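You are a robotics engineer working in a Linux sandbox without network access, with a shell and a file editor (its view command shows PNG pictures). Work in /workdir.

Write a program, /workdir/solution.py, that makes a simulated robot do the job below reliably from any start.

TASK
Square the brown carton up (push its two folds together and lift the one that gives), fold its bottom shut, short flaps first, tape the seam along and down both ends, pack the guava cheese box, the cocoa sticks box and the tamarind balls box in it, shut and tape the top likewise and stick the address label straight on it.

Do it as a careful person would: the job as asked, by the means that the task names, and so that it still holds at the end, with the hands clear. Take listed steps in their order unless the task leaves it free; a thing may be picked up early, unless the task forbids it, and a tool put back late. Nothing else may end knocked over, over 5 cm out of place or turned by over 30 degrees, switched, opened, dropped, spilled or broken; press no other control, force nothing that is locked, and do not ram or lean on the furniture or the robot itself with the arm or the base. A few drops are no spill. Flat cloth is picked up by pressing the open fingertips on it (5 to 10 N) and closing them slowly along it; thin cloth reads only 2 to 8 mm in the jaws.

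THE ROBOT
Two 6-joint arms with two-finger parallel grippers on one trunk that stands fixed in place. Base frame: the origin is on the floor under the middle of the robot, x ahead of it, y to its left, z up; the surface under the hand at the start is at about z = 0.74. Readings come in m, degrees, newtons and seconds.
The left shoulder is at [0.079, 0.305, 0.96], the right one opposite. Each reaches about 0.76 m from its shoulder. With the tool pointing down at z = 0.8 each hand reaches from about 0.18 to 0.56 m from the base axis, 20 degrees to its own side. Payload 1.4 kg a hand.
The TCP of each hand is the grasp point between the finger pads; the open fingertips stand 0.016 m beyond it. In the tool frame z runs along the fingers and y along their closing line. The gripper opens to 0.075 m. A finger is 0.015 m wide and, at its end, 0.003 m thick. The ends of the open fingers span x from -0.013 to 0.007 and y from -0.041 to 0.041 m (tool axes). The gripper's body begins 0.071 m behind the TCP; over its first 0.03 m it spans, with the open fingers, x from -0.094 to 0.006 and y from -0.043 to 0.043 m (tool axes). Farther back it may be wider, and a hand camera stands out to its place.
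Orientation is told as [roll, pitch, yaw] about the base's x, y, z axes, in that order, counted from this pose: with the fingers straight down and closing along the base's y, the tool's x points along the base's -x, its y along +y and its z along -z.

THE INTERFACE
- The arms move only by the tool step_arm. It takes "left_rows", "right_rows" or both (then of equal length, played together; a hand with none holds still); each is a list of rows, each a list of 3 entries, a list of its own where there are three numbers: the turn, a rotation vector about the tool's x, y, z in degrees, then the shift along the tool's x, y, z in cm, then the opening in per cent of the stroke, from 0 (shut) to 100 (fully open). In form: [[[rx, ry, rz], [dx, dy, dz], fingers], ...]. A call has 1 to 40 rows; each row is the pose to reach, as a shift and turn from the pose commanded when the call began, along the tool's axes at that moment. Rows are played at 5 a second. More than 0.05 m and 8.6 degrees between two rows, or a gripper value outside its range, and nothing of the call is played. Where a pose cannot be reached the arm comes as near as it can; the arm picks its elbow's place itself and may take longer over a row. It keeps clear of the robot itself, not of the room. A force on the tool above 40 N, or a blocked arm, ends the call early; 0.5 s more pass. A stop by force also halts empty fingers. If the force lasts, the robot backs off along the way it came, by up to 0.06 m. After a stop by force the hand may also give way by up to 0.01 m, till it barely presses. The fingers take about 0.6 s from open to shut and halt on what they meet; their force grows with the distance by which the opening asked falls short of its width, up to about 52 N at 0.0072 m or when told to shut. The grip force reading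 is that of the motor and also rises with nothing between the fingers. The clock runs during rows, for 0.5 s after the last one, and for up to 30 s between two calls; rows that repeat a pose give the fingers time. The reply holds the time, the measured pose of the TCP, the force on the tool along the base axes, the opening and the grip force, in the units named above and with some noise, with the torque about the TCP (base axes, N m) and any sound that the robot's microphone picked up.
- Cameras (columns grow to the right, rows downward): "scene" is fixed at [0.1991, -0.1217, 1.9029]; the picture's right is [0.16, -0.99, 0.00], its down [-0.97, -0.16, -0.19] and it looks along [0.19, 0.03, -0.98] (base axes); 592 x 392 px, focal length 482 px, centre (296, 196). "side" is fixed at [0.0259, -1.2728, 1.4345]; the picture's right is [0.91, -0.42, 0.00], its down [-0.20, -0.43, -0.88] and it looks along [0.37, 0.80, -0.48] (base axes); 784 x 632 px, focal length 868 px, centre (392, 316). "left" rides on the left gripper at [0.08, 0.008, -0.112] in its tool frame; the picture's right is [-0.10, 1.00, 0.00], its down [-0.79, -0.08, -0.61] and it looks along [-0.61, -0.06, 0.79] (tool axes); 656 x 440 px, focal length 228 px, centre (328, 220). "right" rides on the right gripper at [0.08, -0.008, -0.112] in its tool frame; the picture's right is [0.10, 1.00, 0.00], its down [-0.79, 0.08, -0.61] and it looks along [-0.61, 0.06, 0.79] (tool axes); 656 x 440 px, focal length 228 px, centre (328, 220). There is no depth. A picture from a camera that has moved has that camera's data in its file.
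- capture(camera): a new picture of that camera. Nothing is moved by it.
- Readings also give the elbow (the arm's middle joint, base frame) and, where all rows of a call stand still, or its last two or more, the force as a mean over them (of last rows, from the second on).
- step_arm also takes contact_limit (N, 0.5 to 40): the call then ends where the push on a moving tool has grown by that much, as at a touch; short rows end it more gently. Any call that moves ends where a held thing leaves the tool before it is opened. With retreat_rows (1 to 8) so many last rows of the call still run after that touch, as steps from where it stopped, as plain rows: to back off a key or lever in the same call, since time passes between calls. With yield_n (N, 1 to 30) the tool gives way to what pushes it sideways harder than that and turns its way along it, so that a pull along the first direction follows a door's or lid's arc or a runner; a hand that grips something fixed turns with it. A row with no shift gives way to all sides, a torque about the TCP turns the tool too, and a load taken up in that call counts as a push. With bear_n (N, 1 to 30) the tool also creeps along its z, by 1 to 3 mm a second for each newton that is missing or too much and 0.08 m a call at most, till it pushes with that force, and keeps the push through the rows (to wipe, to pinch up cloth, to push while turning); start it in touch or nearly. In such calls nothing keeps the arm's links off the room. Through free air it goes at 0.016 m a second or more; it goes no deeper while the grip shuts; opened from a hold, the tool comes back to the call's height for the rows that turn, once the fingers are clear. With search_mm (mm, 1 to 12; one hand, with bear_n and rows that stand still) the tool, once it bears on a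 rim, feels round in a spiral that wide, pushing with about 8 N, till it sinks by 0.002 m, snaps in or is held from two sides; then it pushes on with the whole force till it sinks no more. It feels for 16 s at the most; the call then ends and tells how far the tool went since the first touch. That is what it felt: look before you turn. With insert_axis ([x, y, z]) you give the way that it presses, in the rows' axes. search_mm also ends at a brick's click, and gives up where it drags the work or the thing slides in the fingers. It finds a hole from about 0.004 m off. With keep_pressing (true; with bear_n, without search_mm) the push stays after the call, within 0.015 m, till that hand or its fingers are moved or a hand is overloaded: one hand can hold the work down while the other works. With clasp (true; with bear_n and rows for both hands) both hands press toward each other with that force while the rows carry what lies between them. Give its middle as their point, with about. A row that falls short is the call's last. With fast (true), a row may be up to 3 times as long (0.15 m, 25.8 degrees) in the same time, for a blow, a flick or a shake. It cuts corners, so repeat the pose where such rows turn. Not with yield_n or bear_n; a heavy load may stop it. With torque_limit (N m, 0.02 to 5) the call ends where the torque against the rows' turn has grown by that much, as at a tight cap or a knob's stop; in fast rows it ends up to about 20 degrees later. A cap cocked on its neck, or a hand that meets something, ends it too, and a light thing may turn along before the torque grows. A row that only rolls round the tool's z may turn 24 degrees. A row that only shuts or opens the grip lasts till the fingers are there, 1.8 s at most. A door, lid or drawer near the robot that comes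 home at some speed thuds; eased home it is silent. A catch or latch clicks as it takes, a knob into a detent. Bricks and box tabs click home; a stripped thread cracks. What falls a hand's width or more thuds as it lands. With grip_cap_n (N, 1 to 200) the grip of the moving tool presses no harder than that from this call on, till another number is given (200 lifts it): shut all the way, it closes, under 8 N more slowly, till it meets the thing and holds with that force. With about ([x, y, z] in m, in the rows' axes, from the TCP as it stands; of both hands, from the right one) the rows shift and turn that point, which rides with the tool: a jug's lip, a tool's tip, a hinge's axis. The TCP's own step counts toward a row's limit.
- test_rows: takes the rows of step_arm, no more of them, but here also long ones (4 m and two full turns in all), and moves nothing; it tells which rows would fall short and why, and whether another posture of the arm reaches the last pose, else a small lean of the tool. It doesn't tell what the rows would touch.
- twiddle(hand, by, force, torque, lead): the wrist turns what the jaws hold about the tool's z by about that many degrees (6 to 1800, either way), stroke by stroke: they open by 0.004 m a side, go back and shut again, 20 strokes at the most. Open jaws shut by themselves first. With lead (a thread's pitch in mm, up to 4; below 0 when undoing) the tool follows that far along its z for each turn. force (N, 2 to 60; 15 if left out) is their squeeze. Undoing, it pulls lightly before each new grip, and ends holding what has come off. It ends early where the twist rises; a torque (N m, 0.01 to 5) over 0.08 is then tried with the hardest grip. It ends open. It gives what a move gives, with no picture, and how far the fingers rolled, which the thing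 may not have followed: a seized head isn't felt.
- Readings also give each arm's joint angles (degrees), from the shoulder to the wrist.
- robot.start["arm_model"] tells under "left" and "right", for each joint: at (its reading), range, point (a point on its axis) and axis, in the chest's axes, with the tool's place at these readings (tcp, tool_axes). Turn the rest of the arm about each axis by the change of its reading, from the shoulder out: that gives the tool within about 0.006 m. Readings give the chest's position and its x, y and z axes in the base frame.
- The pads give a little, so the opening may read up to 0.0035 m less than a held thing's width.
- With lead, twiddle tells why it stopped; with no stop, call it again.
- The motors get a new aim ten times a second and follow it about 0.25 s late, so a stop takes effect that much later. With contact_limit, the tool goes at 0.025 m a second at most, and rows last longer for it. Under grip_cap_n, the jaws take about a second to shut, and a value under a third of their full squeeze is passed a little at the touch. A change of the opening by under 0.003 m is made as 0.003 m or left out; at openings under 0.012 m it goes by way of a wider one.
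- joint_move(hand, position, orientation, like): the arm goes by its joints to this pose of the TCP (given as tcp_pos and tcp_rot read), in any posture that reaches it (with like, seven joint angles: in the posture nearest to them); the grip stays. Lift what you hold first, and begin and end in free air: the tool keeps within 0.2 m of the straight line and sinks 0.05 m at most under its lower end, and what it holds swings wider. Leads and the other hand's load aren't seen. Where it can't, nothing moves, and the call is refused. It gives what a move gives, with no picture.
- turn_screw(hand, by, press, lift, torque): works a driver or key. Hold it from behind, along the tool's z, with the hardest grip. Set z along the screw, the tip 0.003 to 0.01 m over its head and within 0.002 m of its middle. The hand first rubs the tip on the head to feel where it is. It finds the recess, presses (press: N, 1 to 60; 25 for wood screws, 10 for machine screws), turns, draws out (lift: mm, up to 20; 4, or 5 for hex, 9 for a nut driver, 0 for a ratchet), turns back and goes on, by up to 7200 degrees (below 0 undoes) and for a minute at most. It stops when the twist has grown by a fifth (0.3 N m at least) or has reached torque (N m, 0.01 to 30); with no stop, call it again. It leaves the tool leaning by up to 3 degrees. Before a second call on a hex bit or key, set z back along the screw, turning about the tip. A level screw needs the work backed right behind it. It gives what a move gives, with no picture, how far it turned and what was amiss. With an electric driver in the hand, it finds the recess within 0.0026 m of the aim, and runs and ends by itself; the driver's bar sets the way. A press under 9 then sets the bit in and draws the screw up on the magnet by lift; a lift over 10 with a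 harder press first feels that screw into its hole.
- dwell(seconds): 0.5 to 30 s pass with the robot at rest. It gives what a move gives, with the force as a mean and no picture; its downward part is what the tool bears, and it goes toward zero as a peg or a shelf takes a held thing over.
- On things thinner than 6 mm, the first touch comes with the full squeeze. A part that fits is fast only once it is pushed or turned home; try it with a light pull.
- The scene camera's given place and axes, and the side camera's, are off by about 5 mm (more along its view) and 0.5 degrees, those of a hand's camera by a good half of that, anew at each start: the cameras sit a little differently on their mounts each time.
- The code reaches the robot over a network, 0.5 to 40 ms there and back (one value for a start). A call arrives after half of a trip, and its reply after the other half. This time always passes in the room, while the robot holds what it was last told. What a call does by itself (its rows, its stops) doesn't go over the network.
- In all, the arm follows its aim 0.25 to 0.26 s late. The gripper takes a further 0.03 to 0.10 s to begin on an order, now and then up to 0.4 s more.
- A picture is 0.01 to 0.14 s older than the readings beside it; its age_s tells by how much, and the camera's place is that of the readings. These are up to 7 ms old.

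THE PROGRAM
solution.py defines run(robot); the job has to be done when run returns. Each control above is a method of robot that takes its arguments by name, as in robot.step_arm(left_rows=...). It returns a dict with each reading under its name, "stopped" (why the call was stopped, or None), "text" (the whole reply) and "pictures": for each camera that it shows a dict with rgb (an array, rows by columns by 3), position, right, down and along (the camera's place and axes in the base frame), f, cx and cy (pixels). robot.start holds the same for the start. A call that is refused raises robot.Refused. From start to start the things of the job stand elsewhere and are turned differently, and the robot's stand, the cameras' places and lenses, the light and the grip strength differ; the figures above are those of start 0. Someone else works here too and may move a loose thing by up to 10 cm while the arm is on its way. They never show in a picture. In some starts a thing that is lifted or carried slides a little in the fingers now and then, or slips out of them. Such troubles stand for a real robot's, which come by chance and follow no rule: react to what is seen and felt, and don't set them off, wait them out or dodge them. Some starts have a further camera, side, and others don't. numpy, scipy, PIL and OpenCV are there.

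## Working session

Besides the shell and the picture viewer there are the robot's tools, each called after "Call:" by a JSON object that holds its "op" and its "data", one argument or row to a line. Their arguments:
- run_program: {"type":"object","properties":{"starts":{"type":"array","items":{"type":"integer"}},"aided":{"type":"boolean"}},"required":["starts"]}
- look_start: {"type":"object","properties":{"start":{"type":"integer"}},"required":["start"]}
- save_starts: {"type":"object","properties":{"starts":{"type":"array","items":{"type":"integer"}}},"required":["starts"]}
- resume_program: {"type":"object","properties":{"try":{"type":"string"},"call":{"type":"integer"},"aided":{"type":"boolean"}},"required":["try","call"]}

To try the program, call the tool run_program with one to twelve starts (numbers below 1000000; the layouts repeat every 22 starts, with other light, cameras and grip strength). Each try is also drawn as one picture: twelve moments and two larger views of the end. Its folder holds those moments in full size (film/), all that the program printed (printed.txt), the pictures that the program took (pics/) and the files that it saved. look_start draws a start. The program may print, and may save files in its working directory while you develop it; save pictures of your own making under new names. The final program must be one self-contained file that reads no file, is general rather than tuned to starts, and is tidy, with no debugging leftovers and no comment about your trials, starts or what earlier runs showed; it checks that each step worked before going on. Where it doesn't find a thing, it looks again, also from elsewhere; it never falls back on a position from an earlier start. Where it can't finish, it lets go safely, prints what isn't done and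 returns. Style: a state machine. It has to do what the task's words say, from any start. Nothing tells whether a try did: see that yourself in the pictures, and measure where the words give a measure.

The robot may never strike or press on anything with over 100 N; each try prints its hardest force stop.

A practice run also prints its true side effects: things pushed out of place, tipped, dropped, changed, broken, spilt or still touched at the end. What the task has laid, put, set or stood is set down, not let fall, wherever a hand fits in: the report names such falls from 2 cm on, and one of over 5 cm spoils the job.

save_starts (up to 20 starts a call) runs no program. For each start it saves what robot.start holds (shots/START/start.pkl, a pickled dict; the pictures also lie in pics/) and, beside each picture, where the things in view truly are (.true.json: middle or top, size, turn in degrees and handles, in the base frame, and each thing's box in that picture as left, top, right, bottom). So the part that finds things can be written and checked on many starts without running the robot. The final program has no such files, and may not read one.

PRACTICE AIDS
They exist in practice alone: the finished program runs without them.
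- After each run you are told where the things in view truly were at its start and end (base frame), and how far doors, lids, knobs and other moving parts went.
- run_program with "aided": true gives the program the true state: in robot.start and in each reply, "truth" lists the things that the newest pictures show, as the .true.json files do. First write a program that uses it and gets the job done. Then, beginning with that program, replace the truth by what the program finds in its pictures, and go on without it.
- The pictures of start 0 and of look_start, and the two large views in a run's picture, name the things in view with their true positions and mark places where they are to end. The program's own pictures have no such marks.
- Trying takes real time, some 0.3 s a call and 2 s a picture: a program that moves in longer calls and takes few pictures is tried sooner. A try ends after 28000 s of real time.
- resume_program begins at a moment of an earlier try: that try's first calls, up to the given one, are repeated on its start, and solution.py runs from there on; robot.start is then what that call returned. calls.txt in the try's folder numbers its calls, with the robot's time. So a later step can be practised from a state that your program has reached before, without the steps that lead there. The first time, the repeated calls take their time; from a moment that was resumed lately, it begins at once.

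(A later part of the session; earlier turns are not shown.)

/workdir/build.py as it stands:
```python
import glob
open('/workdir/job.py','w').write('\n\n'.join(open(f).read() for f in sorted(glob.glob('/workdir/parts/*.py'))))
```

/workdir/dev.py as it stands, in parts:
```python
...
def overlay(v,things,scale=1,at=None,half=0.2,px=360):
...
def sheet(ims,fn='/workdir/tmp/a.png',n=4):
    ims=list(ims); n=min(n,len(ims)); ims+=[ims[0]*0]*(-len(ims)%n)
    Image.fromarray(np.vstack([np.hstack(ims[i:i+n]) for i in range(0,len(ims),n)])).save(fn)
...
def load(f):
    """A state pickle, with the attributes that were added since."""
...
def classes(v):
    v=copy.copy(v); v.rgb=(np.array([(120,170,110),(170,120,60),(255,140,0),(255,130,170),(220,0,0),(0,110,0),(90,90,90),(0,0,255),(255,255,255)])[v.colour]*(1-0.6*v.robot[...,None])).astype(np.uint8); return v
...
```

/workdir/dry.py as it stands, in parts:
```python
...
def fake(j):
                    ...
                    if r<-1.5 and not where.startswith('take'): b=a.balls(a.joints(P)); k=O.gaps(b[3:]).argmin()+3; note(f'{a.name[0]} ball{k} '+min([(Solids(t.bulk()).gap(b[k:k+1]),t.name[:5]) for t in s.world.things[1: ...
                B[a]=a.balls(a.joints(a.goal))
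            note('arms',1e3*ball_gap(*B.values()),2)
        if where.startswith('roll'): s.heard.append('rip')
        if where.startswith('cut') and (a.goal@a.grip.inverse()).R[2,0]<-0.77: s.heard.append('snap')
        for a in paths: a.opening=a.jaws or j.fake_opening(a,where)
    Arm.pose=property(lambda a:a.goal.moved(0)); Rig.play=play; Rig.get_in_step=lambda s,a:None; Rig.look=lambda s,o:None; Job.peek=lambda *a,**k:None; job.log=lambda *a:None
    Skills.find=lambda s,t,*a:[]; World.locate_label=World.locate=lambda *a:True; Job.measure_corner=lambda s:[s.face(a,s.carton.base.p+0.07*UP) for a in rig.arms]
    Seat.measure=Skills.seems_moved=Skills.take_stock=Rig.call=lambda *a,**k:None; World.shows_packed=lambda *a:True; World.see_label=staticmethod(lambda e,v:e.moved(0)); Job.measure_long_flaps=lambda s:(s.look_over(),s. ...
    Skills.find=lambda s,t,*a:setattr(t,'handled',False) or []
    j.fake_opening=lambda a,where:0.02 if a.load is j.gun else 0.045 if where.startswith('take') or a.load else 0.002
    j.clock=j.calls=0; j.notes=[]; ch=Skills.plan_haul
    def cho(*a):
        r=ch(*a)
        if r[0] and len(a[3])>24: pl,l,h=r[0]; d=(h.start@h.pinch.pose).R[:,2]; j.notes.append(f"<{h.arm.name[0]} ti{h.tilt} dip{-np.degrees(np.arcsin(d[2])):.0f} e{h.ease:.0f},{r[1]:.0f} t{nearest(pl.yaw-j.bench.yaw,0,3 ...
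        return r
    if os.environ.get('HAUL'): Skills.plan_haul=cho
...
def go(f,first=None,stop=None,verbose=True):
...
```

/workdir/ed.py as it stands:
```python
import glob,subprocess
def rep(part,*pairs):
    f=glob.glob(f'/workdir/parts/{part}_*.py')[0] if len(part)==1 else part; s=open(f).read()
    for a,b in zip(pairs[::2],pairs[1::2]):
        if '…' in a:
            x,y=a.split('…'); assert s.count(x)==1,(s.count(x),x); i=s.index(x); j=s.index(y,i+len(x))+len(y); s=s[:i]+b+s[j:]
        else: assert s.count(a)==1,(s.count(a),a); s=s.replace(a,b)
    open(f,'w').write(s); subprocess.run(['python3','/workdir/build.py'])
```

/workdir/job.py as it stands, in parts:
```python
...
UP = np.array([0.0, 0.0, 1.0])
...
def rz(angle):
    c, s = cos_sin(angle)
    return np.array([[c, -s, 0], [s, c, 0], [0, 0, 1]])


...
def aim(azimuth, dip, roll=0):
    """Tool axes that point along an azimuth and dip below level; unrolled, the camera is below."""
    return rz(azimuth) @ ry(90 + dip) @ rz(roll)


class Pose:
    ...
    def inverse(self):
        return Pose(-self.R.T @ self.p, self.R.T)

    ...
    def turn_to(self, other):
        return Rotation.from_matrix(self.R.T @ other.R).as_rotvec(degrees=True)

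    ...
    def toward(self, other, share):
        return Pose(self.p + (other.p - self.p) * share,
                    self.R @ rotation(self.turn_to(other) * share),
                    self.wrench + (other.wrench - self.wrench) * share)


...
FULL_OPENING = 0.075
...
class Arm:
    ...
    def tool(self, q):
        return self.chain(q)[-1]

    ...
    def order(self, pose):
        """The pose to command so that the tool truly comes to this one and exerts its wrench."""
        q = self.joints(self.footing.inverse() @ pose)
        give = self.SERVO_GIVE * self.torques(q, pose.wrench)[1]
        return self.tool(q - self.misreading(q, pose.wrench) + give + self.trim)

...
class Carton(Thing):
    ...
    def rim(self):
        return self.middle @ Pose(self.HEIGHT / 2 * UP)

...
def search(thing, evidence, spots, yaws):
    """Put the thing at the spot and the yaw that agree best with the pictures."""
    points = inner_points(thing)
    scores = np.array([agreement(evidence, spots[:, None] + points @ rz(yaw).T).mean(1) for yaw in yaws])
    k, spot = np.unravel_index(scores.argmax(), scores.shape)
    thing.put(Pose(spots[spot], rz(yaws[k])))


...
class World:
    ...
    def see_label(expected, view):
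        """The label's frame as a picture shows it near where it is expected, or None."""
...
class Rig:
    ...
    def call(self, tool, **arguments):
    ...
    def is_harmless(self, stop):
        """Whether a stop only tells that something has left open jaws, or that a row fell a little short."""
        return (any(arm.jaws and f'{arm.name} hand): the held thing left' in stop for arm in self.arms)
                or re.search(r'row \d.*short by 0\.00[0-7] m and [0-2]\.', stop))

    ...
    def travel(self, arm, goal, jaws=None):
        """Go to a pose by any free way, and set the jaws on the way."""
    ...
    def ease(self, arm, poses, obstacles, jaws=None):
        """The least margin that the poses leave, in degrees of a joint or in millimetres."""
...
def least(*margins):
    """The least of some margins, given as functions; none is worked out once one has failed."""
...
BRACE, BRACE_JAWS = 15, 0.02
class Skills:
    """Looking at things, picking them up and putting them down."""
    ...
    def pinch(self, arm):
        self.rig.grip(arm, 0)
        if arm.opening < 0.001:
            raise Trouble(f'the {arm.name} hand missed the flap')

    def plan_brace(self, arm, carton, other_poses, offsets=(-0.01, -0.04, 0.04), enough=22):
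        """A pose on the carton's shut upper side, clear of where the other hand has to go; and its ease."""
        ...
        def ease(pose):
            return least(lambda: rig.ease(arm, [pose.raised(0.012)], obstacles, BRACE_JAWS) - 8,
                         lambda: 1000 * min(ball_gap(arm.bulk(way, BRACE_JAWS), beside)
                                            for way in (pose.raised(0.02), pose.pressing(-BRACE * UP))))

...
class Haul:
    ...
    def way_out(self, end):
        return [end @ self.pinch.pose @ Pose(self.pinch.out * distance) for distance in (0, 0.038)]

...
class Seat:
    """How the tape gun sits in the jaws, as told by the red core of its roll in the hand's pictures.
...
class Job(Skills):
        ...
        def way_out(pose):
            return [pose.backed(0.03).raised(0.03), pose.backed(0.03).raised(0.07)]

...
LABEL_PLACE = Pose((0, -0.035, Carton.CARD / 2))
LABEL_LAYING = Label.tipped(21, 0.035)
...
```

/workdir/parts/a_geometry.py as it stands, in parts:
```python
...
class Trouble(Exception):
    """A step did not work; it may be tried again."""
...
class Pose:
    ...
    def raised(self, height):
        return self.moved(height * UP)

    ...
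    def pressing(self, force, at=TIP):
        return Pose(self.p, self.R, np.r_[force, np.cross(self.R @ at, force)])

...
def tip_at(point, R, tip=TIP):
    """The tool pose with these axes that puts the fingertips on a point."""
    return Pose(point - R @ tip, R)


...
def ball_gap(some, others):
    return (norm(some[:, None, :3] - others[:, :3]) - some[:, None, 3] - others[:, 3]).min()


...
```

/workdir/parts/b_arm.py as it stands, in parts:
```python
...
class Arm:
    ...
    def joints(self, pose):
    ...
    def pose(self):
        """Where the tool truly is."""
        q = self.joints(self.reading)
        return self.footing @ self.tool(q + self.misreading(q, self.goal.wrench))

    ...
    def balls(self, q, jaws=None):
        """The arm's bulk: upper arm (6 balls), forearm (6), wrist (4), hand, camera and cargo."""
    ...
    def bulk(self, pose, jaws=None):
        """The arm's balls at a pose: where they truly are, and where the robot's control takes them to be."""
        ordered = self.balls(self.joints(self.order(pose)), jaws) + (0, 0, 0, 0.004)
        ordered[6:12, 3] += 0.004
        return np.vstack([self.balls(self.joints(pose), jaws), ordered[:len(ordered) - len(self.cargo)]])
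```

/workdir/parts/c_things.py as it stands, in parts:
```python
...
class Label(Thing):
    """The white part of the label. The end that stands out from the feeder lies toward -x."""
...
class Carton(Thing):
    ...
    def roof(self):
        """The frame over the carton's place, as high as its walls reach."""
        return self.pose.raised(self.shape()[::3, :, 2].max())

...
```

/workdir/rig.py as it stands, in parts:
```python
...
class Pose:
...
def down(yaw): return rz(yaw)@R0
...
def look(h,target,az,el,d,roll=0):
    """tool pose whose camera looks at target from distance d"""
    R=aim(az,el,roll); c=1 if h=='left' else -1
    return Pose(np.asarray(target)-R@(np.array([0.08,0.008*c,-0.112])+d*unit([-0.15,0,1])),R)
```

```bash
cd /workdir && cat > _t.py <<'E'
from dev import *
import dry
def hook(s,arm,other_poses,offsets=(-0.01,-0.04,0.04)):
    rig,other,carton=s.rig,s.rig.other(arm),s.carton; roof=carton.roof
    obstacles=s.world.obstacles([carton],also=[carton])
    beside=np.vstack([other.bulk(p) for p in other_poses]); true=np.vstack([other.balls(other.joints(p)) for p in other_poses])
    out=[]
    for x in offsets:
      for y in (0,-0.03,-0.045,0.03):
        for roll in (-40,-20,-60,45):
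          for az in (*range(-30,-121,-15),-15):
            for dip in (56,62,48,40):
                P=tip_at(roof@(x,y,0),aim(arm.side*az,dip,arm.side*roll))
                e=rig.ease(arm,[P.raised(0.012)],obstacles,BRACE_JAWS)
                if e>0:
                    g=1000*min(ball_gap(arm.bulk(w,BRACE_JAWS),beside) for w in (P.raised(0.02),P.pressing(-BRACE*UP)))
                    t=1000*ball_gap(arm.balls(arm.joints(P),BRACE_JAWS),true)
                    out.append((min(e,g+8),e,g,t,x,y,roll,az,dip))
    out.sort(reverse=True)
    print(len(out),sum(o[0]>0 for o in out),carton.pose.p)
    for o in out[:24]: print(np.round(o,2))
    raise Trouble('x')
Skills.brace=hook
dry.go('runs/147_start102/st/606.pkl',None,'put the tape gun back',False)
E
python3 _t.py
```

```text
1461 87 [ 0.422 -0.18   0.74 ]
[ 10.32  13.96   2.32  19.25  -0.01  -0.03 -20.   -90.    48.  ]
[ 10.14  11.11   2.14  18.87  -0.01  -0.03 -60.   -75.    56.  ]
[  9.27   9.27   1.7   17.35  -0.01  -0.04 -60.   -90.    56.  ]
[  9.23   9.23   3.84  24.37  -0.04  -0.04 -60.   -90.    62.  ]
[  7.97  12.27  -0.03  14.32  -0.04  -0.03 -20.   -90.    56.  ]
[   7.85    8.05   -0.15   20.77   -0.04    0.     45.   -105.     62.  ]
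[   7.72   10.48   -0.28   15.45   -0.01   -0.03   45.   -105.     48.  ]
[  7.25   7.87  -0.75  23.24  -0.01   0.   -60.   -75.    56.  ]
[  7.    14.24  -1.    16.2   -0.04  -0.03 -40.   -60.    62.  ]
[  6.94  14.36  -1.06  16.87  -0.07  -0.04 -20.   -90.    62.  ]
[  6.71  14.56  -1.29  23.41  -0.04  -0.04 -60.   -75.    62.  ]
[   6.5     6.5     0.46   20.31   -0.04   -0.04  -40.   -105.     56.  ]
[  6.3   11.13  -1.7   21.17  -0.01   0.   -60.   -60.    56.  ]
[  6.14  11.02  -1.86  14.59  -0.01   0.   -40.   -60.    56.  ]
[  6.01   6.63  -1.99  14.34  -0.04  -0.03 -20.   -90.    62.  ]
[  5.94   8.31  -2.06  14.63  -0.01   0.03 -40.   -45.    56.  ]
[  5.31  14.56  -2.69  14.12  -0.04  -0.04 -60.   -60.    62.  ]
[   4.72    5.57   -3.28   19.59   -0.04   -0.04  -60.   -105.     56.  ]
[   4.68   10.48   -3.32   26.88   -0.01    0.     45.   -105.     48.  ]
[  4.65   7.38  -3.35  19.01  -0.01   0.   -40.   -90.    48.  ]
[  4.59  11.11  -3.41  13.89  -0.01  -0.04 -60.   -75.    56.  ]
[  4.51   6.01  -3.49  21.3   -0.04  -0.03 -60.   -90.    62.  ]
[  4.49  12.03  -3.51  15.74  -0.01   0.   -40.   -60.    48.  ]
[  4.48  11.67  -3.52  14.9   -0.04   0.    45.   -90.    62.  ]
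06 0.42,-0.18,-90 0.39,-0.26,-109 86s   TROUBLE tape the top: x [('tape', 2302)]
```

```bash
cd /workdir && cat > _t.py <<'E'
from ed import rep
rep('f','''def best_of(options, ease, enough=8):…    return best, most
''','''def ranked(options, ease, enough):
    """The possible options and their ease: those with enough of it as they come, then the others, the easiest first."""
    others = []
    for option in options:
        margin = ease(option)
        if margin >= enough:
            yield option, margin
        elif margin > 0:
            others.append((option, margin))
    yield from sorted(others, key=lambda other: -other[1])


def best_of(options, ease, enough=8):
    return next(ranked(options, ease, enough), (None, 0))
''',
'''                orders = [arm.order(pose) for pose in poses]…for order, jaws in zip(orders, openings)]
''','''                orders = [arm.order(pose) for pose in poses]
                last[arm], arm.jaws = (poses[-1], orders[-1]), openings[-1]
                rows[f'{arm.name}_rows'] = list(map(arm.row, orders, openings))
''',
'''            if stop and not self.is_harmless(stop):
                raise Trouble(stop)
            done += int(re.search(r'row (\\d+)', stop)[1]) if stop else 40
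''','''            if stop and not self.is_harmless(stop):
                raise Trouble(stop)
            done += int(re.search(r'row (\\d+)', stop)[1]) if stop else 40
            if stop and done < len(path):
                self.move_together({arm: [path[done][0]] for arm, path in paths.items()})
''',
'''    def move_together(self''','''    def would_clash(self, arm, pose, other_poses):
        """Whether the robot's control would stop the arms, one going to a pose and the other on through its own."""
        other, first, last = self.other(arm), arm.joints(arm.sent), arm.joints(arm.order(pose))
        orders = {arm: [arm.tool(q) for q in np.linspace(first, last, 8)] + [arm.tool(last)] * len(other_poses),
                  other: [other.sent] * 8 + [other.order(pose) for pose in other_poses]}
        rows = {f'{hand.name}_rows': [hand.row(order, hand.jaws) for order in orders[hand]] for hand in orders}
        return 'meet the other arm' in self.call('test_rows', **rows)['text']

    def move_together(self''')
rep('b','''    @property
    def pose(self):''','''    def row(self, order, jaws):
        """A row of the robot's interface; it counts from the last command."""
        return [self.sent.turn_to(order).tolist(), (100 * (self.sent.inverse() @ order.p)).tolist(),
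                100 * float(jaws) / FULL_OPENING]

    @property
    def pose(self):''')
rep('g','''    def plan_brace(self…        rig.travel(arm, pose.raised(0.02), BRACE_JAWS)
''','''    def braces(self, arm, carton, other_poses, offsets=(-0.01, -0.04, 0.04), enough=30):
        """Poses on the carton's shut upper side, clear of where the other hand has to go; and their ease."""
        rig, other, roof = self.rig, self.rig.other(arm), carton.roof
        obstacles = self.world.obstacles([self.carton], also=[carton])
        beside = np.vstack([other.bulk(pose) for pose in other_poses])

        def ease(pose):
            return least(lambda: rig.ease(arm, [pose.raised(0.012)], obstacles, BRACE_JAWS),
                         lambda: 8 + 1000 * min(ball_gap(arm.bulk(way, BRACE_JAWS), beside)
                                                for way in (pose.raised(0.02), pose.pressing(-BRACE * UP))))

        return ranked((tip_at(roof @ (x, y, 0), aim(arm.side * azimuth, dip, arm.side * roll))
                       for x in offsets for y in (0, -0.03, -0.045, 0.03) for roll in (-40, -20, -60, 45)
                       for azimuth in (*range(-30, -106, -15), -15) for dip in (56, 62, 48, 40)), ease, enough)

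    def brace(self, arm, other_poses, **where):
        """Hold the carton down."""
        rig, poses = self.rig, [*itertools.islice(self.braces(arm, self.carton, other_poses, **where), 0)]
        rig.travel(arm, pose.raised(0.02), BRACE_JAWS)
''',
'''        rig, poses = self.rig, [*itertools.islice(self.braces(arm, self.carton, other_poses, **where), 0)]
''','''        rig, options = self.rig, itertools.islice(self.braces(arm, self.carton, other_poses, **where), 60)
        pose = next((pose for pose, _ in options
                     if not any(rig.would_clash(arm, way, other_poses)
                                for way in (pose.pressing(-(BRACE + 2) * UP), pose.raised(0.02)))), None)
        if not pose:
            raise Trouble('there is no way to hold the carton down')
''',
'''            return self.plan_brace(helper, after, haul.way_out(after.middle), enough=8)[1] if haul.pinch.by_end else math.inf
''','''            if not haul.pinch.by_end:
                return math.inf
            return next(self.braces(helper, after, haul.way_out(after.middle), enough=16), (None, 0))[1] - 8
''')
E
python3 _t.py; grep -n "plan_brace" job.py dry.py harness.py; sed -n '/def play/,/def is_harmless/p' job.py
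```

```text
    def play(self, paths, **options):
        """Run paths of one true pose and one opening a row."""
        done = 0
        while done < len(next(iter(paths.values()))):
            rows, last = {}, {}
            for arm, path in paths.items():
                poses, openings = zip(*path[done:done + 40])
                orders = [arm.order(pose) for pose in poses]
                last[arm], arm.jaws = (poses[-1], orders[-1]), openings[-1]
                rows[f'{arm.name}_rows'] = list(map(arm.row, orders, openings))
            reply = self.call('step_arm', **rows, **options)
            stop = reply['stopped'] or ''.join(re.findall(r'.*out of reach.*', reply['text']))
            for arm in paths:
                arm.goal, arm.sent = (arm.pose, arm.reading) if stop else last[arm]
                arm.in_step &= not stop
            for arm in paths:
                if arm.load and (arm.opening < arm.load.thinnest or f'{arm.name} hand): the held thing left' in stop):
                    arm.shed_load()
                    raise Trouble(f'the {arm.name} hand has lost what it held')
            if stop and not self.is_harmless(stop):
                raise Trouble(stop)
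            done += int(re.search(r'row (\d+)', stop)[1]) if stop else 40
            if stop and done < len(path):
                self.move_together({arm: [path[done][0]] for arm, path in paths.items()})

    def is_harmless(self, stop):
```

```bash
cd /workdir && cat > _t.py <<'E'
from ed import rep
rep('f','''        """Run paths of one true pose and one opening a row."""…openings))
''','''        """Run paths of one true pose and one opening a row. After a stop, two more rows lead back on to them."""
        done = lead = 0
        while done < len(next(iter(paths.values()))):
            rows, last = {}, {}
            for arm, path in paths.items():
                poses, openings = zip(*path[done:done + 40 - lead])
                orders = [arm.order(pose) for pose in poses]
                last[arm], arm.jaws = (poses[-1], orders[-1]), openings[-1]
                orders = [arm.sent.toward(orders[0], (k + 1) / (lead + 1)) for k in range(lead)] + orders
                rows[f'{arm.name}_rows'] = list(map(arm.row, orders, openings[:1] * lead + openings))
''','''            done += int(re.search…paths.items()})
''','''            done += max((int(re.search(r'row (\\d+)', stop)[1]) if stop else 40) - lead, 1)
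            lead = 2 * bool(stop)
''')
rep('./dry.py',"Seat.measure=Skills","Rig.would_clash=Seat.measure=Skills")
E
python3 _t.py; sed -n '/def play/,/def is_harmless/p' job.py;  ./R 147_start102 606 '' 'lay the label on'; cat cfg.json
```

```text
    def play(self, paths, **options):
        """Run paths of one true pose and one opening a row. After a stop, two more rows lead back on to them."""
        done = lead = 0
        while done < len(next(iter(paths.values()))):
            rows, last = {}, {}
            for arm, path in paths.items():
                poses, openings = zip(*path[done:done + 40 - lead])
                orders = [arm.order(pose) for pose in poses]
                last[arm], arm.jaws = (poses[-1], orders[-1]), openings[-1]
                orders = [arm.sent.toward(orders[0], (k + 1) / (lead + 1)) for k in range(lead)] + orders
                rows[f'{arm.name}_rows'] = list(map(arm.row, orders, openings[:1] * lead + openings))
            reply = self.call('step_arm', **rows, **options)
            stop = reply['stopped'] or ''.join(re.findall(r'.*out of reach.*', reply['text']))
            for arm in paths:
                arm.goal, arm.sent = (arm.pose, arm.reading) if stop else last[arm]
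                arm.in_step &= not stop
            for arm in paths:
                if arm.load and (arm.opening < arm.load.thinnest or f'{arm.name} hand): the held thing left' in stop):
                    arm.shed_load()
                    raise Trouble(f'the {arm.name} hand has lost what it held')
            if stop and not self.is_harmless(stop):
                raise Trouble(stop)
            done += max((int(re.search(r'row (\d+)', stop)[1]) if stop else 40) - lead, 1)
            lead = 2 * bool(stop)

    def is_harmless(self, stop):
/workdir/runs/147_start102/st/606.pkl
{"resume": "/workdir/runs/147_start102/st/606.pkl", "state": "", "stop": "lay the label on", "exp": "", "step": {}, "cams": ["side"]}
```

Call:
{"op": "resume_program", "data": {
  "try": "147_start102",
  "call": 606,
  "aided": true
}}

```text
start 102: the program ran to its end; ended at 1118 s after 132 calls; force stops 0; side effects: none; picture: runs/150_start102/film.png
truly, at the start (base frame, m): brown carton middle [0.297, -0.304, 0.742], turned 4.0 degrees; guava cheese box middle [0.352, 0.073, 0.756], turned 157.0 degrees; brown carton inside top [0.3, -0.349, 0.813], turned 4.0 degrees; cocoa sticks box middle [0.397, -0.093, 0.758], turned 106.0 degrees; tamarind balls box middle [0.266, -0.063, 0.759], turned -131.0 degrees; address label middle [0.539, -0.002, 0.815], turned -53.0 degrees; brown carton left wall middle [0.262, -0.307, 0.748], turned to 2.0 degrees (shut 90.0, open 0.0); brown carton left top flap middle [0.256, -0.224, 0.748], turned to 0.0 degrees (shut 90.0, open 0.0); brown carton front top flap middle [0.291, -0.218, 0.742], turned to 0.0 degrees (shut 90.0, open 0.0); brown carton left bottom flap middle [0.267, -0.389, 0.748], turned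 to 0.0 degrees (shut 90.0, open 0.0); brown carton front bottom flap middle [0.303, -0.39, 0.742], turned to 0.0 degrees (shut 90.0, open 0.0); brown carton back wall middle [0.436, -0.295, 0.751], turned to 178.0 degrees (shut 90.0, open 0.0); brown carton back top flap middle [0.43, -0.209, 0.751], turned to 0.0 degrees (shut 90.0, open 0.0); brown carton back bottom flap middle [0.442, -0.381, 0.751], turned to 0.0 degrees (shut 90.0, open 0.0); brown carton right top flap middle [0.466, -0.21, 0.744], turned to -0.0 degrees (shut 90.0, open 0.0); brown carton right bottom flap middle [0.477, -0.375, 0.744], turned to -0.0 degrees (shut 90.0, open 0.0)
truly, at the end (base frame, m): brown carton middle [0.345, -0.179, 0.792], turned 90.0 degrees; guava cheese box middle [0.402, -0.236, 0.763], turned 179.0 degrees; brown carton inside top [0.416, -0.179, 0.748], turned 90.0 degrees; cocoa sticks box middle [0.414, -0.182, 0.761], turned -1.0 degrees; tamarind balls box middle [0.396, -0.126, 0.766], turned 2.0 degrees; address label middle [0.539, -0.002, 0.815], turned -53.0 degrees; red tape gun middle [0.422, -0.59, 0.769], turned 24.0 degrees; brown carton left wall middle [0.417, -0.285, 0.792], turned to 89.8 degrees (shut 90.0, open 0.0); brown carton left top flap middle [0.417, -0.25, 0.839], turned to 90.0 degrees (shut 90.0, open 0.0); brown carton left bottom flap middle [0.417, -0.25, 0.745], turned to 89.7 degrees (shut 90.0, open 0.0); leaflet middle [0.737, -0.438, 0.873], turned -91.0 degrees
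truly, parts that move: brown carton left wall turns from 90 (shut) to 0 (open) degrees: 2 at the start, 2 to 135 on the way, 89.8 at the end; brown carton left top flap turns from 90 (shut) to 0 (open) degrees: 0 at the start, 0 to 99.9 on the way, 90 at the end; brown carton front top flap turns from 90 (shut) to 0 (open) degrees: 0 at the start, -2.9 to 90.4 on the way, 90.4 at the end; brown carton left bottom flap turns from 90 (shut) to 0 (open) degrees: 0 at the start, 0 to 94.6 on the way, 89.7 at the end; brown carton front bottom flap turns from 90 (shut) to 0 (open) degrees: 0 at the start, 0 to 90.4 on the way, 90 at the end; brown carton back wall turns from 90 (shut) to 0 (open) degrees: 178 at the start, 45 to 178 on the way, 90.2 at the end; brown carton back top flap turns from 90 (shut) to 0 (open) degrees: 0 at the start, -2.5 to 90.3 on the way, 90.3 at the end; brown carton back bottom flap turns from 90 (shut) to 0 (open) degrees: 0 at the start, -2.3 to 90.3 on the way, 90 at the end
```

```bash
cd /workdir && N=30 ./G 150; for f in runs/147_start102/calls.txt runs/150_start102/calls.txt; do tail -2 $f | cut -c1-150; done; grep -c test_rows runs/150_start102/calls.txt
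```

```text
== runs/150_start102
[606] t=948 tape the top
 [610] tape .78 [.429 -.652] 23.8 | [.426 -.652 24]
 [624] brown .95 [.42 -.179] -89.9 | [.416 -.179 .792] 90.0 w89.8 b _ _ 90 _ top 87 48 86 43
 [641] roll [-0 1 0] 3 of 2 seat 4 -.1
 [662] roll [-0 1 -1] 9 of 8 seat 5 .5
 [688] roll [-0 1 1] 15 of 14 seat 8 .4
 [709] roll [-0 1 1] 18 of 17 seat 7 .2
 [714] heard: snap
[714] t=1081 put the tape gun back
 [722] tape .75 [.428 -.653] 22.9 | [.426 -.652 23]
 [725] tape .58 [.43 -.651] 23.4 | [.426 -.652 23]
 [727] eye tape 8 mm -2 deg gone .00
 [731] eye tape 5 mm -1 deg gone .00
 [738] tape .60 [.427 -.588] 24.8 | [.422 -.59 24]
 again: the tape gun has been moved back
[738] t=1117 put the tape gun back
[738] t=1117 end, real 280 cpu 21
907 1395.5 s step_arm
908 1398.2 s step_arm
737 1117.4 s capture
738 1117.5 s capture
6
```

```bash
cd /workdir && ls runs/146_start105/pics/*.png | tail -45 | xargs -n1 basename | tr '\n' ' '; grep -n -E "label" runs/147_start105/log.txt | cut -c1-120; wc -l runs/146_start105/calls.txt; grep -n capture runs/146_start105/calls.txt | tail -45 | cut -d: -f2 | cut -d' ' -f1,2 | tr '\n' ';'
```

```text
116:[787] t=1186 lay the label on
117:  [792] label  0.78 [0.445 0.226] 14.6 | 
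118:  [796] label  0.89 [0.444 0.227] 14.8 | 
120:[818] t=1233 press the label down
825 runs/146_start105/calls.txt
693 1057.7;699 1069.4;704 1074.0;708 1077.5;712 1080.9;716 1083.9;720 1087.1;726 1105.1;731 1109.7;735 1112.6;748 1139.6;749 1139.7;753 1149.2;754 1149.2;757 1154.3;758 1154.3;768 1173.8;769 1173.8;770 1173.9;771 1174.1;778 1194.3;779 1194.4;780 1194.4;783 1200.7;784 1200.8;788 1212.2;789 1212.2;790 1212.3;793 1218.5;794 1218.5;798 1229.7;799 1229.8;800 1229.8;803 1236.2;804 1236.3;808 1247.5;809 1247.6;810 1247.6;813 1253.9;814 1254.0;818 1265.2;819 1265.2;820 1265.3;823 1271.5;824 1271.5;ls: cannot access 'runs/146_start105/pics/*.png': No such file or directory
basename: missing operand
Try 'basename --help' for more information.
```

```bash
cd /workdir && cat parts/d_vision.py
```

```text
# ------------------------------------------------------------------------------ vision

# Tints as log(red / green) and log(blue / green), counted from the table's own.
TINTS = {'table': [(0, 0), (-0.02, -0.1)],
         'card': [(0.36, -0.12), (0.31, -0.04), (0.42, -0.28)],
         'orange': [(0.55, -0.55), (0.62, -1.0), (0.7, -1.6)],
         'pink': [(0.45, 0.25), (0.68, 0.29), (0.95, 0.36)],
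         'red': [(0.95, 0.12), (1.4, 0.05)],
         'green': [(-0.17, -0.06), (-0.3, -0.22), (-0.55, -0.4)],
         'grey': [(0.12, 0.24), (0.19, 0.17)],
         'blue': [(-0.15, 0.5)]}
COLOURS = list(TINTS) + ['white']
FINGERTIPS = np.array([(0.005, -0.0394, 0.016), (0.005, 0.0394, 0.016)])


class Mount:
    """The calibration of a fixed camera: its shift and its turn."""

    def __init__(self):
        self.x = np.zeros(6)
        self.sigma = np.array([0.005, 0.005, 0.01, 0.5, 0.5, 0.5])


class View:
    """One picture, sorted into colours, with the camera's pose and the arms' bulk at that time."""

    def __init__(self, picture, owner, arms, table_tints):
        self.rgb, self.owner = np.asarray(picture['rgb']), owner
        self.size = self.rgb.shape[:2]
        self.focal, self.centre = picture['f'], np.array([picture['cx'], picture['cy']]) - 0.5
        axes = np.column_stack([picture['right'], picture['down'], picture['along']])
        self.told = Pose(picture['position'], Rotation.from_matrix(axes).as_matrix())
        self.postures = {arm: (arm.joints(arm.footing.inverse() @ arm.pose) - arm.x[:6], arm.opening)
                         for arm in arms}
        if owner in arms:
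            self.told = owner.reading.inverse() @ self.told
        self.colour = self.sort_colours(table_tints.setdefault(owner, []))
        self.robot = None
        self.mask_robot()

    @property
    def mount(self):
        return self.told @ Pose(self.owner.x[-6:-3], rotation(self.owner.x[-3:]))

    @property
    def pose(self):
        if self.owner not in self.postures:
            return self.mount
        arm = self.owner
        return arm.footing @ arm.tool(self.postures[arm][0] + arm.x[:6]) @ self.mount

    def project(self, points, pose=None):
        """The pixels of points, and their depths."""
        local = (pose or self.pose).inverse() @ points
        depth = local[..., 2]
        return self.centre + self.focal * local[..., :2] / np.maximum(depth, 0.01)[..., None], depth

    def on_table(self, pixels):
        """Where the rays of pixels meet the table's plane."""
        pose = self.pose
        rays = np.c_[(pixels - self.centre) / self.focal, np.ones(len(pixels))] @ pose.R.T
        return pose.p + rays * (TABLE - pose.p[2]) / np.minimum(rays[:, 2:], -1e-3)

    def sort_colours(self, known_tints):
        logs = np.log(cv2.GaussianBlur(self.rgb.astype(np.float32), (0, 0), 0.7) + 4)
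        tint = logs[..., [0, 2, 1]] - logs[..., 1:2] * (1, 1, 0)
        rows, columns = np.mgrid[:self.size[0]:4, :self.size[1]:4].reshape(2, -1)
        sample, spots = tint[rows, columns], self.on_table(np.c_[columns, rows])
        green = ((np.abs(spots[:, :2] - (0.45, -0.2)) < (0.14, 0.45)).all(1)
                 & (sample[:, 0] < 0.15) & (sample @ (1, 0.6, 0) < -0.14))
        if green.sum() > 150:
            known_tints.append(np.median(sample[green], 0))
        if not known_tints:
            return np.full(self.size, COLOURS.index('blue'))
        tint -= np.median(known_tints, 0)
        kinds = [(k, shade) for k, shades in enumerate(TINTS.values()) for shade in shades]
        distances = [(tint[..., 0] - u) ** 2 + 0.6 * (tint[..., 1] - v) ** 2 for _, (u, v) in kinds]
        colour = np.array([k for k, _ in kinds])[np.argmin(distances, 0)]
        colour[(colour == COLOURS.index('grey')) & (tint[..., 2] > 0.05)] = COLOURS.index('white')
        colour[(colour == COLOURS.index('table')) & (tint[..., 2] < -1.15)] = COLOURS.index('grey')
        colour[(colour == COLOURS.index('table')) & within_print(logs[..., 0])] = COLOURS.index('green')
        return colour.astype(np.uint8)

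    def shows(self, colour):
        return (self.colour == COLOURS.index(colour)).astype(np.uint8)

    def mask_robot(self):
        self.robot = np.zeros(self.size, np.uint8)
        for arm, (q, opening) in self.postures.items():
            balls = arm.balls(q + arm.x[:6], opening)
            for pixel, depth, radius in zip(*self.project(balls[:, :3]), balls[:, 3]):
                if depth > radius + 0.03:
                    slant = math.hypot(self.focal, norm(pixel - self.centre))
                    cv2.circle(self.robot, pixel.round().astype(int).tolist(),
                               int(slant * (radius + 0.004) / depth) + 2, 1, -1)

    def draw(self, blocks):
        """The blocks' silhouette, and the edges of their outlines as pairs of corner numbers."""
        mask, edges = np.zeros(self.size, np.uint8), []
        for k, (pixels, depths) in enumerate(zip(*self.project(blocks))):
            if depths.min() > 0.02:
                hull = cv2.convexHull(pixels.astype(np.float32), returnPoints=False).ravel()
                cv2.fillConvexPoly(mask, (pixels[hull] * 16).round().astype(np.int32), 1, shift=4)
                edges += zip(8 * k + hull, 8 * k + np.roll(hull, -1))
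        return mask, np.array(edges, int).reshape(-1, 2)

    def evidence(self, thing, others):
        """Per pixel: 1 in the thing's colours, -1 in others, 0 where something may hide it.

        Thin print on it is passed over, and white amid its colours counts half, as a gleam.
        """
        weights = np.array([thing.colours.get(name, -1) for name in COLOURS], np.float32)
        shown = cv2.morphologyEx(weights[self.colour], cv2.MORPH_CLOSE, np.ones((5, 5)))
        shown += np.float32((shown == 0) & (cv2.blur(np.float32(shown == 1), (61, 61)) > 0.05)) / 2
        hidden = self.robot.copy()
        for other in others:
            hidden |= cv2.dilate(self.draw(other.bulk())[0], np.ones((3, 3)))
        return shown * (1 - hidden)

    def outline(self, thing):
        """Pixels round a thing's silhouette, as a function that follows the thing, and their normals."""
        mask, edges = self.draw(thing.blocks())
        corners = self.project(thing.blocks().reshape(-1, 3))[0]
        counts = np.minimum(norm(corners[edges[:, 1]] - corners[edges[:, 0]]) / 3, 25).astype(int)
        first, last = np.repeat(edges, counts, 0).T
        share = np.concatenate([[]] + [(np.arange(n) + 0.5) / n for n in counts])[:, None]
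        outward = unit(corners[last] - corners[first])[:, ::-1] * (1, -1)

        def samples():
            points = thing.blocks().reshape(-1, 3)
            return self.project(points[first] * (1 - share) + points[last] * share)[0]

        outer = look_up(mask, samples() + 2 * outward) == 0
        return lambda: samples()[outer], outward[outer]

    def outline_term(self, thing, evidence, reach):
        """Match the thing's outline to colour steps within reach; gives the misfit's function."""
        samples, outward = self.outline(thing)
        pixels = samples()
        steps = np.arange(-reach - 3, reach + 3) + 0.5
        profile = look_up(evidence, pixels[:, None] + steps[:, None] * outward[:, None])
        windows = np.lib.stride_tricks.sliding_window_view(profile, 6, axis=1)
        contrast = windows @ np.repeat([1 / 6, -1 / 6], 3)
        offsets = np.arange(-reach, reach + 1)
        best = (contrast - 0.15 * np.abs(offsets) / reach).argmax(1)
        each = np.arange(len(best))
        found = pixels + outward * (offsets[best] + windows[each, best].sum(1) / 2)[:, None]
        good = contrast[each, best] > 0.65
        if good.sum() < 4:
            return None
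        return lambda: ((samples() - found) * outward).sum(1)[good]


def within_print(brightness):
    """What thin bright lines enclose. Only its printed frame tells the green box's gleam from the table."""
    lines = cv2.morphologyEx(brightness, cv2.MORPH_TOPHAT, np.ones((7, 7))) > 0.08
    return ndimage.binary_opening(ndimage.binary_fill_holes(lines), iterations=6)


def look_up(image, pixels):
    """Interpolate an image at a row or at rows of pixels; 0 outside of it."""
    if not pixels.size:
        return np.zeros(pixels.shape[:-1])
    rows = pixels.astype(np.float32).reshape(-1, *pixels.shape[-2:])
    return cv2.remap(image, rows, None, cv2.INTER_LINEAR).reshape(pixels.shape[:-1])


def improve(priors, terms, tolerance):
    """One robust Gauss-Newton step on the x of all that priors names.

    Each term is a function that gives misfits in pixels, with what it depends on.
    """
    slots = [(item, k) for item in priors for k in np.flatnonzero(item.sigma)]
    normal = np.eye(len(slots))
    slope = np.array([(item.x[k] - priors[item][k]) / item.sigma[k] for item, k in slots])
    for function, depends in terms:
        misfit = function()
        jacobian = np.zeros((len(misfit), len(slots)))
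        for column, (item, k) in enumerate(slots):
            if item in depends:
                item.x[k] += 1e-3 * item.sigma[k]
                jacobian[:, column] = (function() - misfit) / 1e-3
                item.x[k] -= 1e-3 * item.sigma[k]
        weighted = jacobian.T / (tolerance + misfit ** 2 / tolerance) ** 2
        normal += weighted @ jacobian
        slope += weighted @ misfit
    for (item, k), step in zip(slots, np.linalg.solve(normal, slope)):
        item.x[k] -= step * item.sigma[k]


def fit(priors, evidence, reaches, extra_terms=()):
    """Fit outlines from coarse to fine; evidence holds an image for each (thing, view)."""
    for reach in reaches:
        terms = [(view.outline_term(thing, image, reach), (thing, view.owner))
                 for (thing, view), image in evidence.items()]
        improve(priors, [term for term in terms if term[0]] + list(extra_terms), reach / 2.5)


def inner_points(thing, count=90):
    """Points spread through the thing, in its own frame."""
    random, parts = np.random.default_rng(0), thing.shape()
    edges = parts[:, [4, 2, 1]] - parts[:, :1]
    volumes = norm(edges).prod(1)
    chosen = random.choice(len(parts), count, p=volumes / volumes.sum())
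    return parts[chosen, 0] + np.einsum('ni,nij->nj', random.random((count, 3)), edges[chosen])


def agreement(evidence, points):
    """How well each point of some rows of points lies in the thing's colours, from -1 to 1."""
    total, seen = 0, 0
    for (_, view), image in evidence.items():
        pixels, depths = view.project(points)
        values = look_up(image, pixels) * (depths > 0.03)
        total, seen = total + values, seen + np.abs(values)
    return total / np.maximum(seen, 1)


def outline_match(evidence, slack=3):
    """The share of the outline in view that has the thing's colours inside and others outside."""
    matches, seen = 0, 10
    for (thing, view), image in evidence.items():
        samples, outward = view.outline(thing)
        inside, outside = (look_up(image, samples() + step * outward) for step in (-slack, slack))
        matches += ((inside > 0.4) & (outside < -0.4)).sum()
        seen += (np.abs(inside * outside) > 0.16).sum()
    return matches / seen


def is_there(thing, evidence):
    """Whether the pictures speak for the thing's place, and less against it."""
    votes = agreement(evidence, thing.pose @ inner_points(thing)[None])
    return (votes > 0.2).mean() > max(0.25, 1.2 * (votes < -0.2).mean())


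def is_gone(thing, evidence):
    return (agreement(evidence, thing.pose @ inner_points(thing)[None]) < -0.2).mean() > 0.4


def search(thing, evidence, spots, yaws):
    """Put the thing at the spot and the yaw that agree best with the pictures."""
    points = inner_points(thing)
    scores = np.array([agreement(evidence, spots[:, None] + points @ rz(yaw).T).mean(1) for yaw in yaws])
    k, spot = np.unravel_index(scores.argmax(), scores.shape)
    thing.put(Pose(spots[spot], rz(yaws[k])))


def grid(centre, half_x, half_y, step):
    """Spots on the table round a centre."""
    x, y = np.mgrid[-half_x:half_x + 1e-6:step, -half_y:half_y + 1e-6:step].reshape(2, -1)
    return np.c_[x + centre[0], y + centre[1], np.full(len(x), TABLE)]


def fingertip_term(views):
    """Ties a hand's camera to the open fingers, whose tips stand still in all of its pictures."""
    view = views[0]
    shade = np.median([other.rgb[..., 1] for other in views], 0).astype(np.float32)
    patch = np.dstack(np.meshgrid(np.arange(-20, 20, 0.25), np.arange(-16, 32, 0.25)))
    tips = []
    for expected in view.project(FINGERTIPS, view.told)[0]:
        values = look_up(shade, expected + patch)
        dark, light = np.percentile(values, 4), np.median(values[:80])
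        if dark > 0.75 * light:
            raise Trouble(f'the {view.owner.name} camera does not show the fingers')
        finger = (expected + patch)[largest_patch(values < (dark + light) / 2)]
        top = finger[:, 1].min()
        tips.append((finger[finger[:, 1] < top + 2, 0].mean(), top))
    return lambda: np.tile((view.project(FINGERTIPS, view.mount)[0] - tips).ravel(), 10), (view.owner,)
```

```bash
cd /workdir && sed -n 722,737p runs/146_start105/calls.txt | tr '\n' ';'; cat > exp.py <<'E'
from dev import *
def run(j,log,save):
    rig=j.rig
    vs=[]
    r=rig.call('dwell',seconds=0.5)
    for a in rig.arms: a.goal=a.sent=a.reading; a.goal=a.pose
    vs=[rig.look(o) for o in (j.right,j.left,rig.scene)]
    rig.robot=None
    pickle.dump((j,vs),open('v.pkl','wb'))
E
EXP=1 ./R 147_start105 787
```

```text
722 1091.0 s step_arm;723 1099.0 s step_arm;724 1102.4 s step_arm;725 1105.1 s step_arm;726 1105.1 s capture;727 1106.9 s step_arm;728 1107.8 s step_arm;729 1108.7 s step_arm;730 1109.7 s step_arm;731 1109.7 s capture;732 1110.7 s step_arm;733 1111.6 s step_arm;734 1112.5 s step_arm;735 1112.6 s capture;736 1114.0 s step_arm;737 1114.9 s step_arm;/workdir/runs/147_start105/st/787.pkl
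```

Call:
{"op": "resume_program", "data": {
  "try": "146_start105",
  "call": 734,
  "aided": true
}}

```text
start 105: the program ran to its end; ended at 1114 s after 4 calls; force stops 0; side effects: parcel front top is still touched; parcel gun is still touched; picture: runs/151_start105/film.png
truly, at the start (base frame, m): guava cheese box middle [0.254, 0.234, 0.756], turned -88.0 degrees; brown carton inside top [0.349, -0.131, 0.813], turned -64.0 degrees; cocoa sticks box middle [0.453, 0.109, 0.758], turned -4.0 degrees; tamarind balls box middle [0.217, 0.085, 0.759], turned 129.0 degrees; address label middle [0.396, 0.215, 0.815], turned -75.0 degrees; brown carton left bottom flap middle [0.3, -0.116, 0.748], turned to 0.0 degrees (shut 90.0, open 0.0); brown carton front bottom flap middle [0.311, -0.149, 0.742], turned to 0.0 degrees (shut 90.0, open 0.0); brown carton left wall middle [0.374, -0.08, 0.748], turned to 2.0 degrees (shut 90.0, open 0.0); brown carton left top flap middle [0.448, -0.044, 0.748], turned to 0.0 degrees (shut 90.0, open 0.0); brown carton back bottom flap middle [0.372, -0.275, 0.751], turned to 0.0 degrees (shut 90.0, open 0.0); brown carton front top flap middle [0.467, -0.074, 0.742], turned to 0.0 degrees (shut 90.0, open 0.0); brown carton back wall middle [0.45, -0.237, 0.751], turned to 178.0 degrees (shut 90.0, open 0.0); brown carton right bottom flap middle [0.391, -0.305, 0.744], turned to -0.0 degrees (shut 90.0, open 0.0); brown carton right wall middle [0.465, -0.269, 0.744], turned to 2.0 degrees (shut 90.0, open 0.0); brown carton back top flap middle [0.528, -0.2, 0.751], turned to 0.0 degrees (shut 90.0, open 0.0); brown carton right top flap middle [0.539, -0.233, 0.744], turned to -0.0 degrees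 (shut 90.0, open 0.0)
truly, at the end (base frame, m): brown carton middle [0.344, -0.104, 0.792], turned 92.0 degrees; guava cheese box middle [0.404, -0.098, 0.759], turned 1.0 degrees; brown carton inside top [0.416, -0.102, 0.748], turned 92.0 degrees; cocoa sticks box middle [0.415, -0.044, 0.765], turned 4.0 degrees; tamarind balls box middle [0.394, -0.158, 0.766], turned 179.0 degrees; address label middle [0.396, 0.215, 0.815], turned -75.0 degrees; brown carton front top flap middle [0.38, -0.103, 0.843], turned to 90.3 degrees (shut 90.0, open 0.0); brown carton right top flap middle [0.414, -0.03, 0.839], turned to 90.0 degrees (shut 90.0, open 0.0); red tape gun middle [0.41, 0.146, 0.88], turned -88.0 degrees; brown carton back top flap middle [0.452, -0.1, 0.843], turned to 90.3 degrees (shut 90.0, open 0.0); brown carton right wall middle [0.413, 0.005, 0.792], turned to 89.5 degrees (shut 90.0, open 0.0); label feeder middle [0.432, 0.225, 0.777], turned -75.0 degrees; brown carton left top flap middle [0.418, -0.173, 0.839], turned to 90.0 degrees (shut 90.0, open 0.0); brown carton right bottom flap middle [0.414, -0.03, 0.745], turned to 89.7 degrees (shut 90.0, open 0.0); brown carton front bottom flap middle [0.38, -0.103, 0.742], turned to 90.0 degrees (shut 90.0, open 0.0); brown carton back wall middle [0.488, -0.099, 0.792], turned to 90.5 degrees (shut 90.0, open 0.0)
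truly, parts that move: brown carton left bottom flap turns from 90 (shut) to 0 (open) degrees: 0 at the start, 0 to 94.9 on the way, 89.7 at the end; brown carton front bottom flap turns from 90 (shut) to 0 (open) degrees: 0 at the start, 0 to 90.4 on the way, 90 at the end; brown carton left wall turns from 90 (shut) to 0 (open) degrees: 2 at the start, 2 to 135 on the way, 89.5 at the end; brown carton left top flap turns from 90 (shut) to 0 (open) degrees: 0 at the start, 0 to 94.1 on the way, 90 at the end; brown carton back bottom flap turns from 90 (shut) to 0 (open) degrees: 0 at the start, -2.4 to 90.3 on the way, 90 at the end; brown carton front top flap turns from 90 (shut) to 0 (open) degrees: 0 at the start, -3.5 to 90.3 on the way, 90.3 at the end; brown carton back wall turns from 90 (shut) to 0 (open) degrees: 178 at the start, 45 to 178 on the way, 90.5 at the end; brown carton right bottom flap turns from 90 (shut) to 0 (open) degrees: -0 at the start, -0 to 100.4 on the way, 89.7 at the end
```

Call:
{"op": "resume_program", "data": {
  "try": "146_start105",
  "call": 770,
  "aided": true
}}

```text
start 105: the program ran to its end; ended at 1175 s after 4 calls; force stops 0; side effects: parcel label is still touched; picture: runs/152_start105/film.png
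truly, at the start (base frame, m): guava cheese box middle [0.254, 0.234, 0.756], turned -88.0 degrees; brown carton inside top [0.349, -0.131, 0.813], turned -64.0 degrees; cocoa sticks box middle [0.453, 0.109, 0.758], turned -4.0 degrees; tamarind balls box middle [0.217, 0.085, 0.759], turned 129.0 degrees; address label middle [0.396, 0.215, 0.815], turned -75.0 degrees; brown carton left bottom flap middle [0.3, -0.116, 0.748], turned to 0.0 degrees (shut 90.0, open 0.0); brown carton front bottom flap middle [0.311, -0.149, 0.742], turned to 0.0 degrees (shut 90.0, open 0.0); brown carton left wall middle [0.374, -0.08, 0.748], turned to 2.0 degrees (shut 90.0, open 0.0); brown carton left top flap middle [0.448, -0.044, 0.748], turned to 0.0 degrees (shut 90.0, open 0.0); brown carton back bottom flap middle [0.372, -0.275, 0.751], turned to 0.0 degrees (shut 90.0, open 0.0); brown carton front top flap middle [0.467, -0.074, 0.742], turned to 0.0 degrees (shut 90.0, open 0.0); brown carton back wall middle [0.45, -0.237, 0.751], turned to 178.0 degrees (shut 90.0, open 0.0); brown carton right bottom flap middle [0.391, -0.305, 0.744], turned to -0.0 degrees (shut 90.0, open 0.0); brown carton right wall middle [0.465, -0.269, 0.744], turned to 2.0 degrees (shut 90.0, open 0.0); brown carton back top flap middle [0.528, -0.2, 0.751], turned to 0.0 degrees (shut 90.0, open 0.0); brown carton right top flap middle [0.539, -0.233, 0.744], turned to -0.0 degrees (shut 90.0, open 0.0)
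truly, at the end (base frame, m): brown carton middle [0.344, -0.104, 0.792], turned 92.0 degrees; address label middle [0.38, -0.1, 0.895], turned -178.0 degrees; brown carton front top flap middle [0.38, -0.103, 0.843], turned to 90.3 degrees (shut 90.0, open 0.0); brown carton right top flap middle [0.414, -0.03, 0.839], turned to 90.0 degrees (shut 90.0, open 0.0); brown carton back top flap middle [0.452, -0.1, 0.843], turned to 90.3 degrees (shut 90.0, open 0.0); brown carton left top flap middle [0.418, -0.173, 0.839], turned to 90.0 degrees (shut 90.0, open 0.0); brown carton right wall middle [0.413, 0.005, 0.792], turned to 89.5 degrees (shut 90.0, open 0.0); brown carton back wall middle [0.488, -0.099, 0.792], turned to 90.5 degrees (shut 90.0, open 0.0); brown carton left wall middle [0.42, -0.208, 0.792], turned to 89.5 degrees (shut 90.0, open 0.0); brown carton front bottom flap middle [0.38, -0.103, 0.742], turned to 90.0 degrees (shut 90.0, open 0.0); label feeder middle [0.432, 0.225, 0.777], turned -75.0 degrees; leaflet middle [0.713, -0.099, 0.873], turned -90.0 degrees; red tape gun middle [0.327, -0.505, 0.769], turned 16.0 degrees
truly, parts that move: brown carton left bottom flap turns from 90 (shut) to 0 (open) degrees: 0 at the start, 0 to 0 on the way, 0 at the end; brown carton front bottom flap turns from 90 (shut) to 0 (open) degrees: 0 at the start, 0 to 90 on the way, 90 at the end; brown carton left wall turns from 90 (shut) to 0 (open) degrees: 2 at the start, 2 to 89.5 on the way, 89.5 at the end; brown carton left top flap turns from 90 (shut) to 0 (open) degrees: 0 at the start, 0 to 90 on the way, 90 at the end; brown carton back bottom flap turns from 90 (shut) to 0 (open) degrees: 0 at the start, 0 to 0 on the way, 0 at the end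; brown carton front top flap turns from 90 (shut) to 0 (open) degrees: 0 at the start, 0 to 90.3 on the way, 90.3 at the end; brown carton back wall turns from 90 (shut) to 0 (open) degrees: 178 at the start, 90.5 to 178 on the way, 90.5 at the end; brown carton right bottom flap turns from 90 (shut) to 0 (open) degrees: -0 at the start, -0 to -0 on the way, -0 at the end
```

```bash
cd /workdir && cat > _t.py <<'E'
from dev import *
j,vs=pickle.load(open('runs/152_start105/v.pkl','rb'))
w=j.world; L=j.left
print(L.pose.p,j.carton.x[:3])
E0=Pose((0.38,-0.1,0.895),rz(-178+90))
exp=j.carton.rim@LABEL_PLACE@LABEL_LAYING; exp=exp.raised(0.04); print(exp.p,exp.yaw)
ims=[]
for v in vs:
    print(v.owner, w.see_label(exp,v) and w.see_label(exp,v).p)
    ims+=[overlay(u,[exp@Label.SHEET[None]],at=exp.p,half=0.12,px=400) for u in (v,classes(v))]
sheet(ims,n=4)
E
python3 _t.py
```

```text
[ 0.382 -0.063  0.916] [  0.425  -0.109 -88.273]
[ 0.39  -0.113  0.899] -88.27340444234487
<job.Arm object at 0x7f84a192a710> [ 0.387 -0.11   0.9  ]
<job.Arm object at 0x7f84a20daf90> None
<job.Mount object at 0x7f84a20db0e0> [ 0.385 -0.104  0.902]
```

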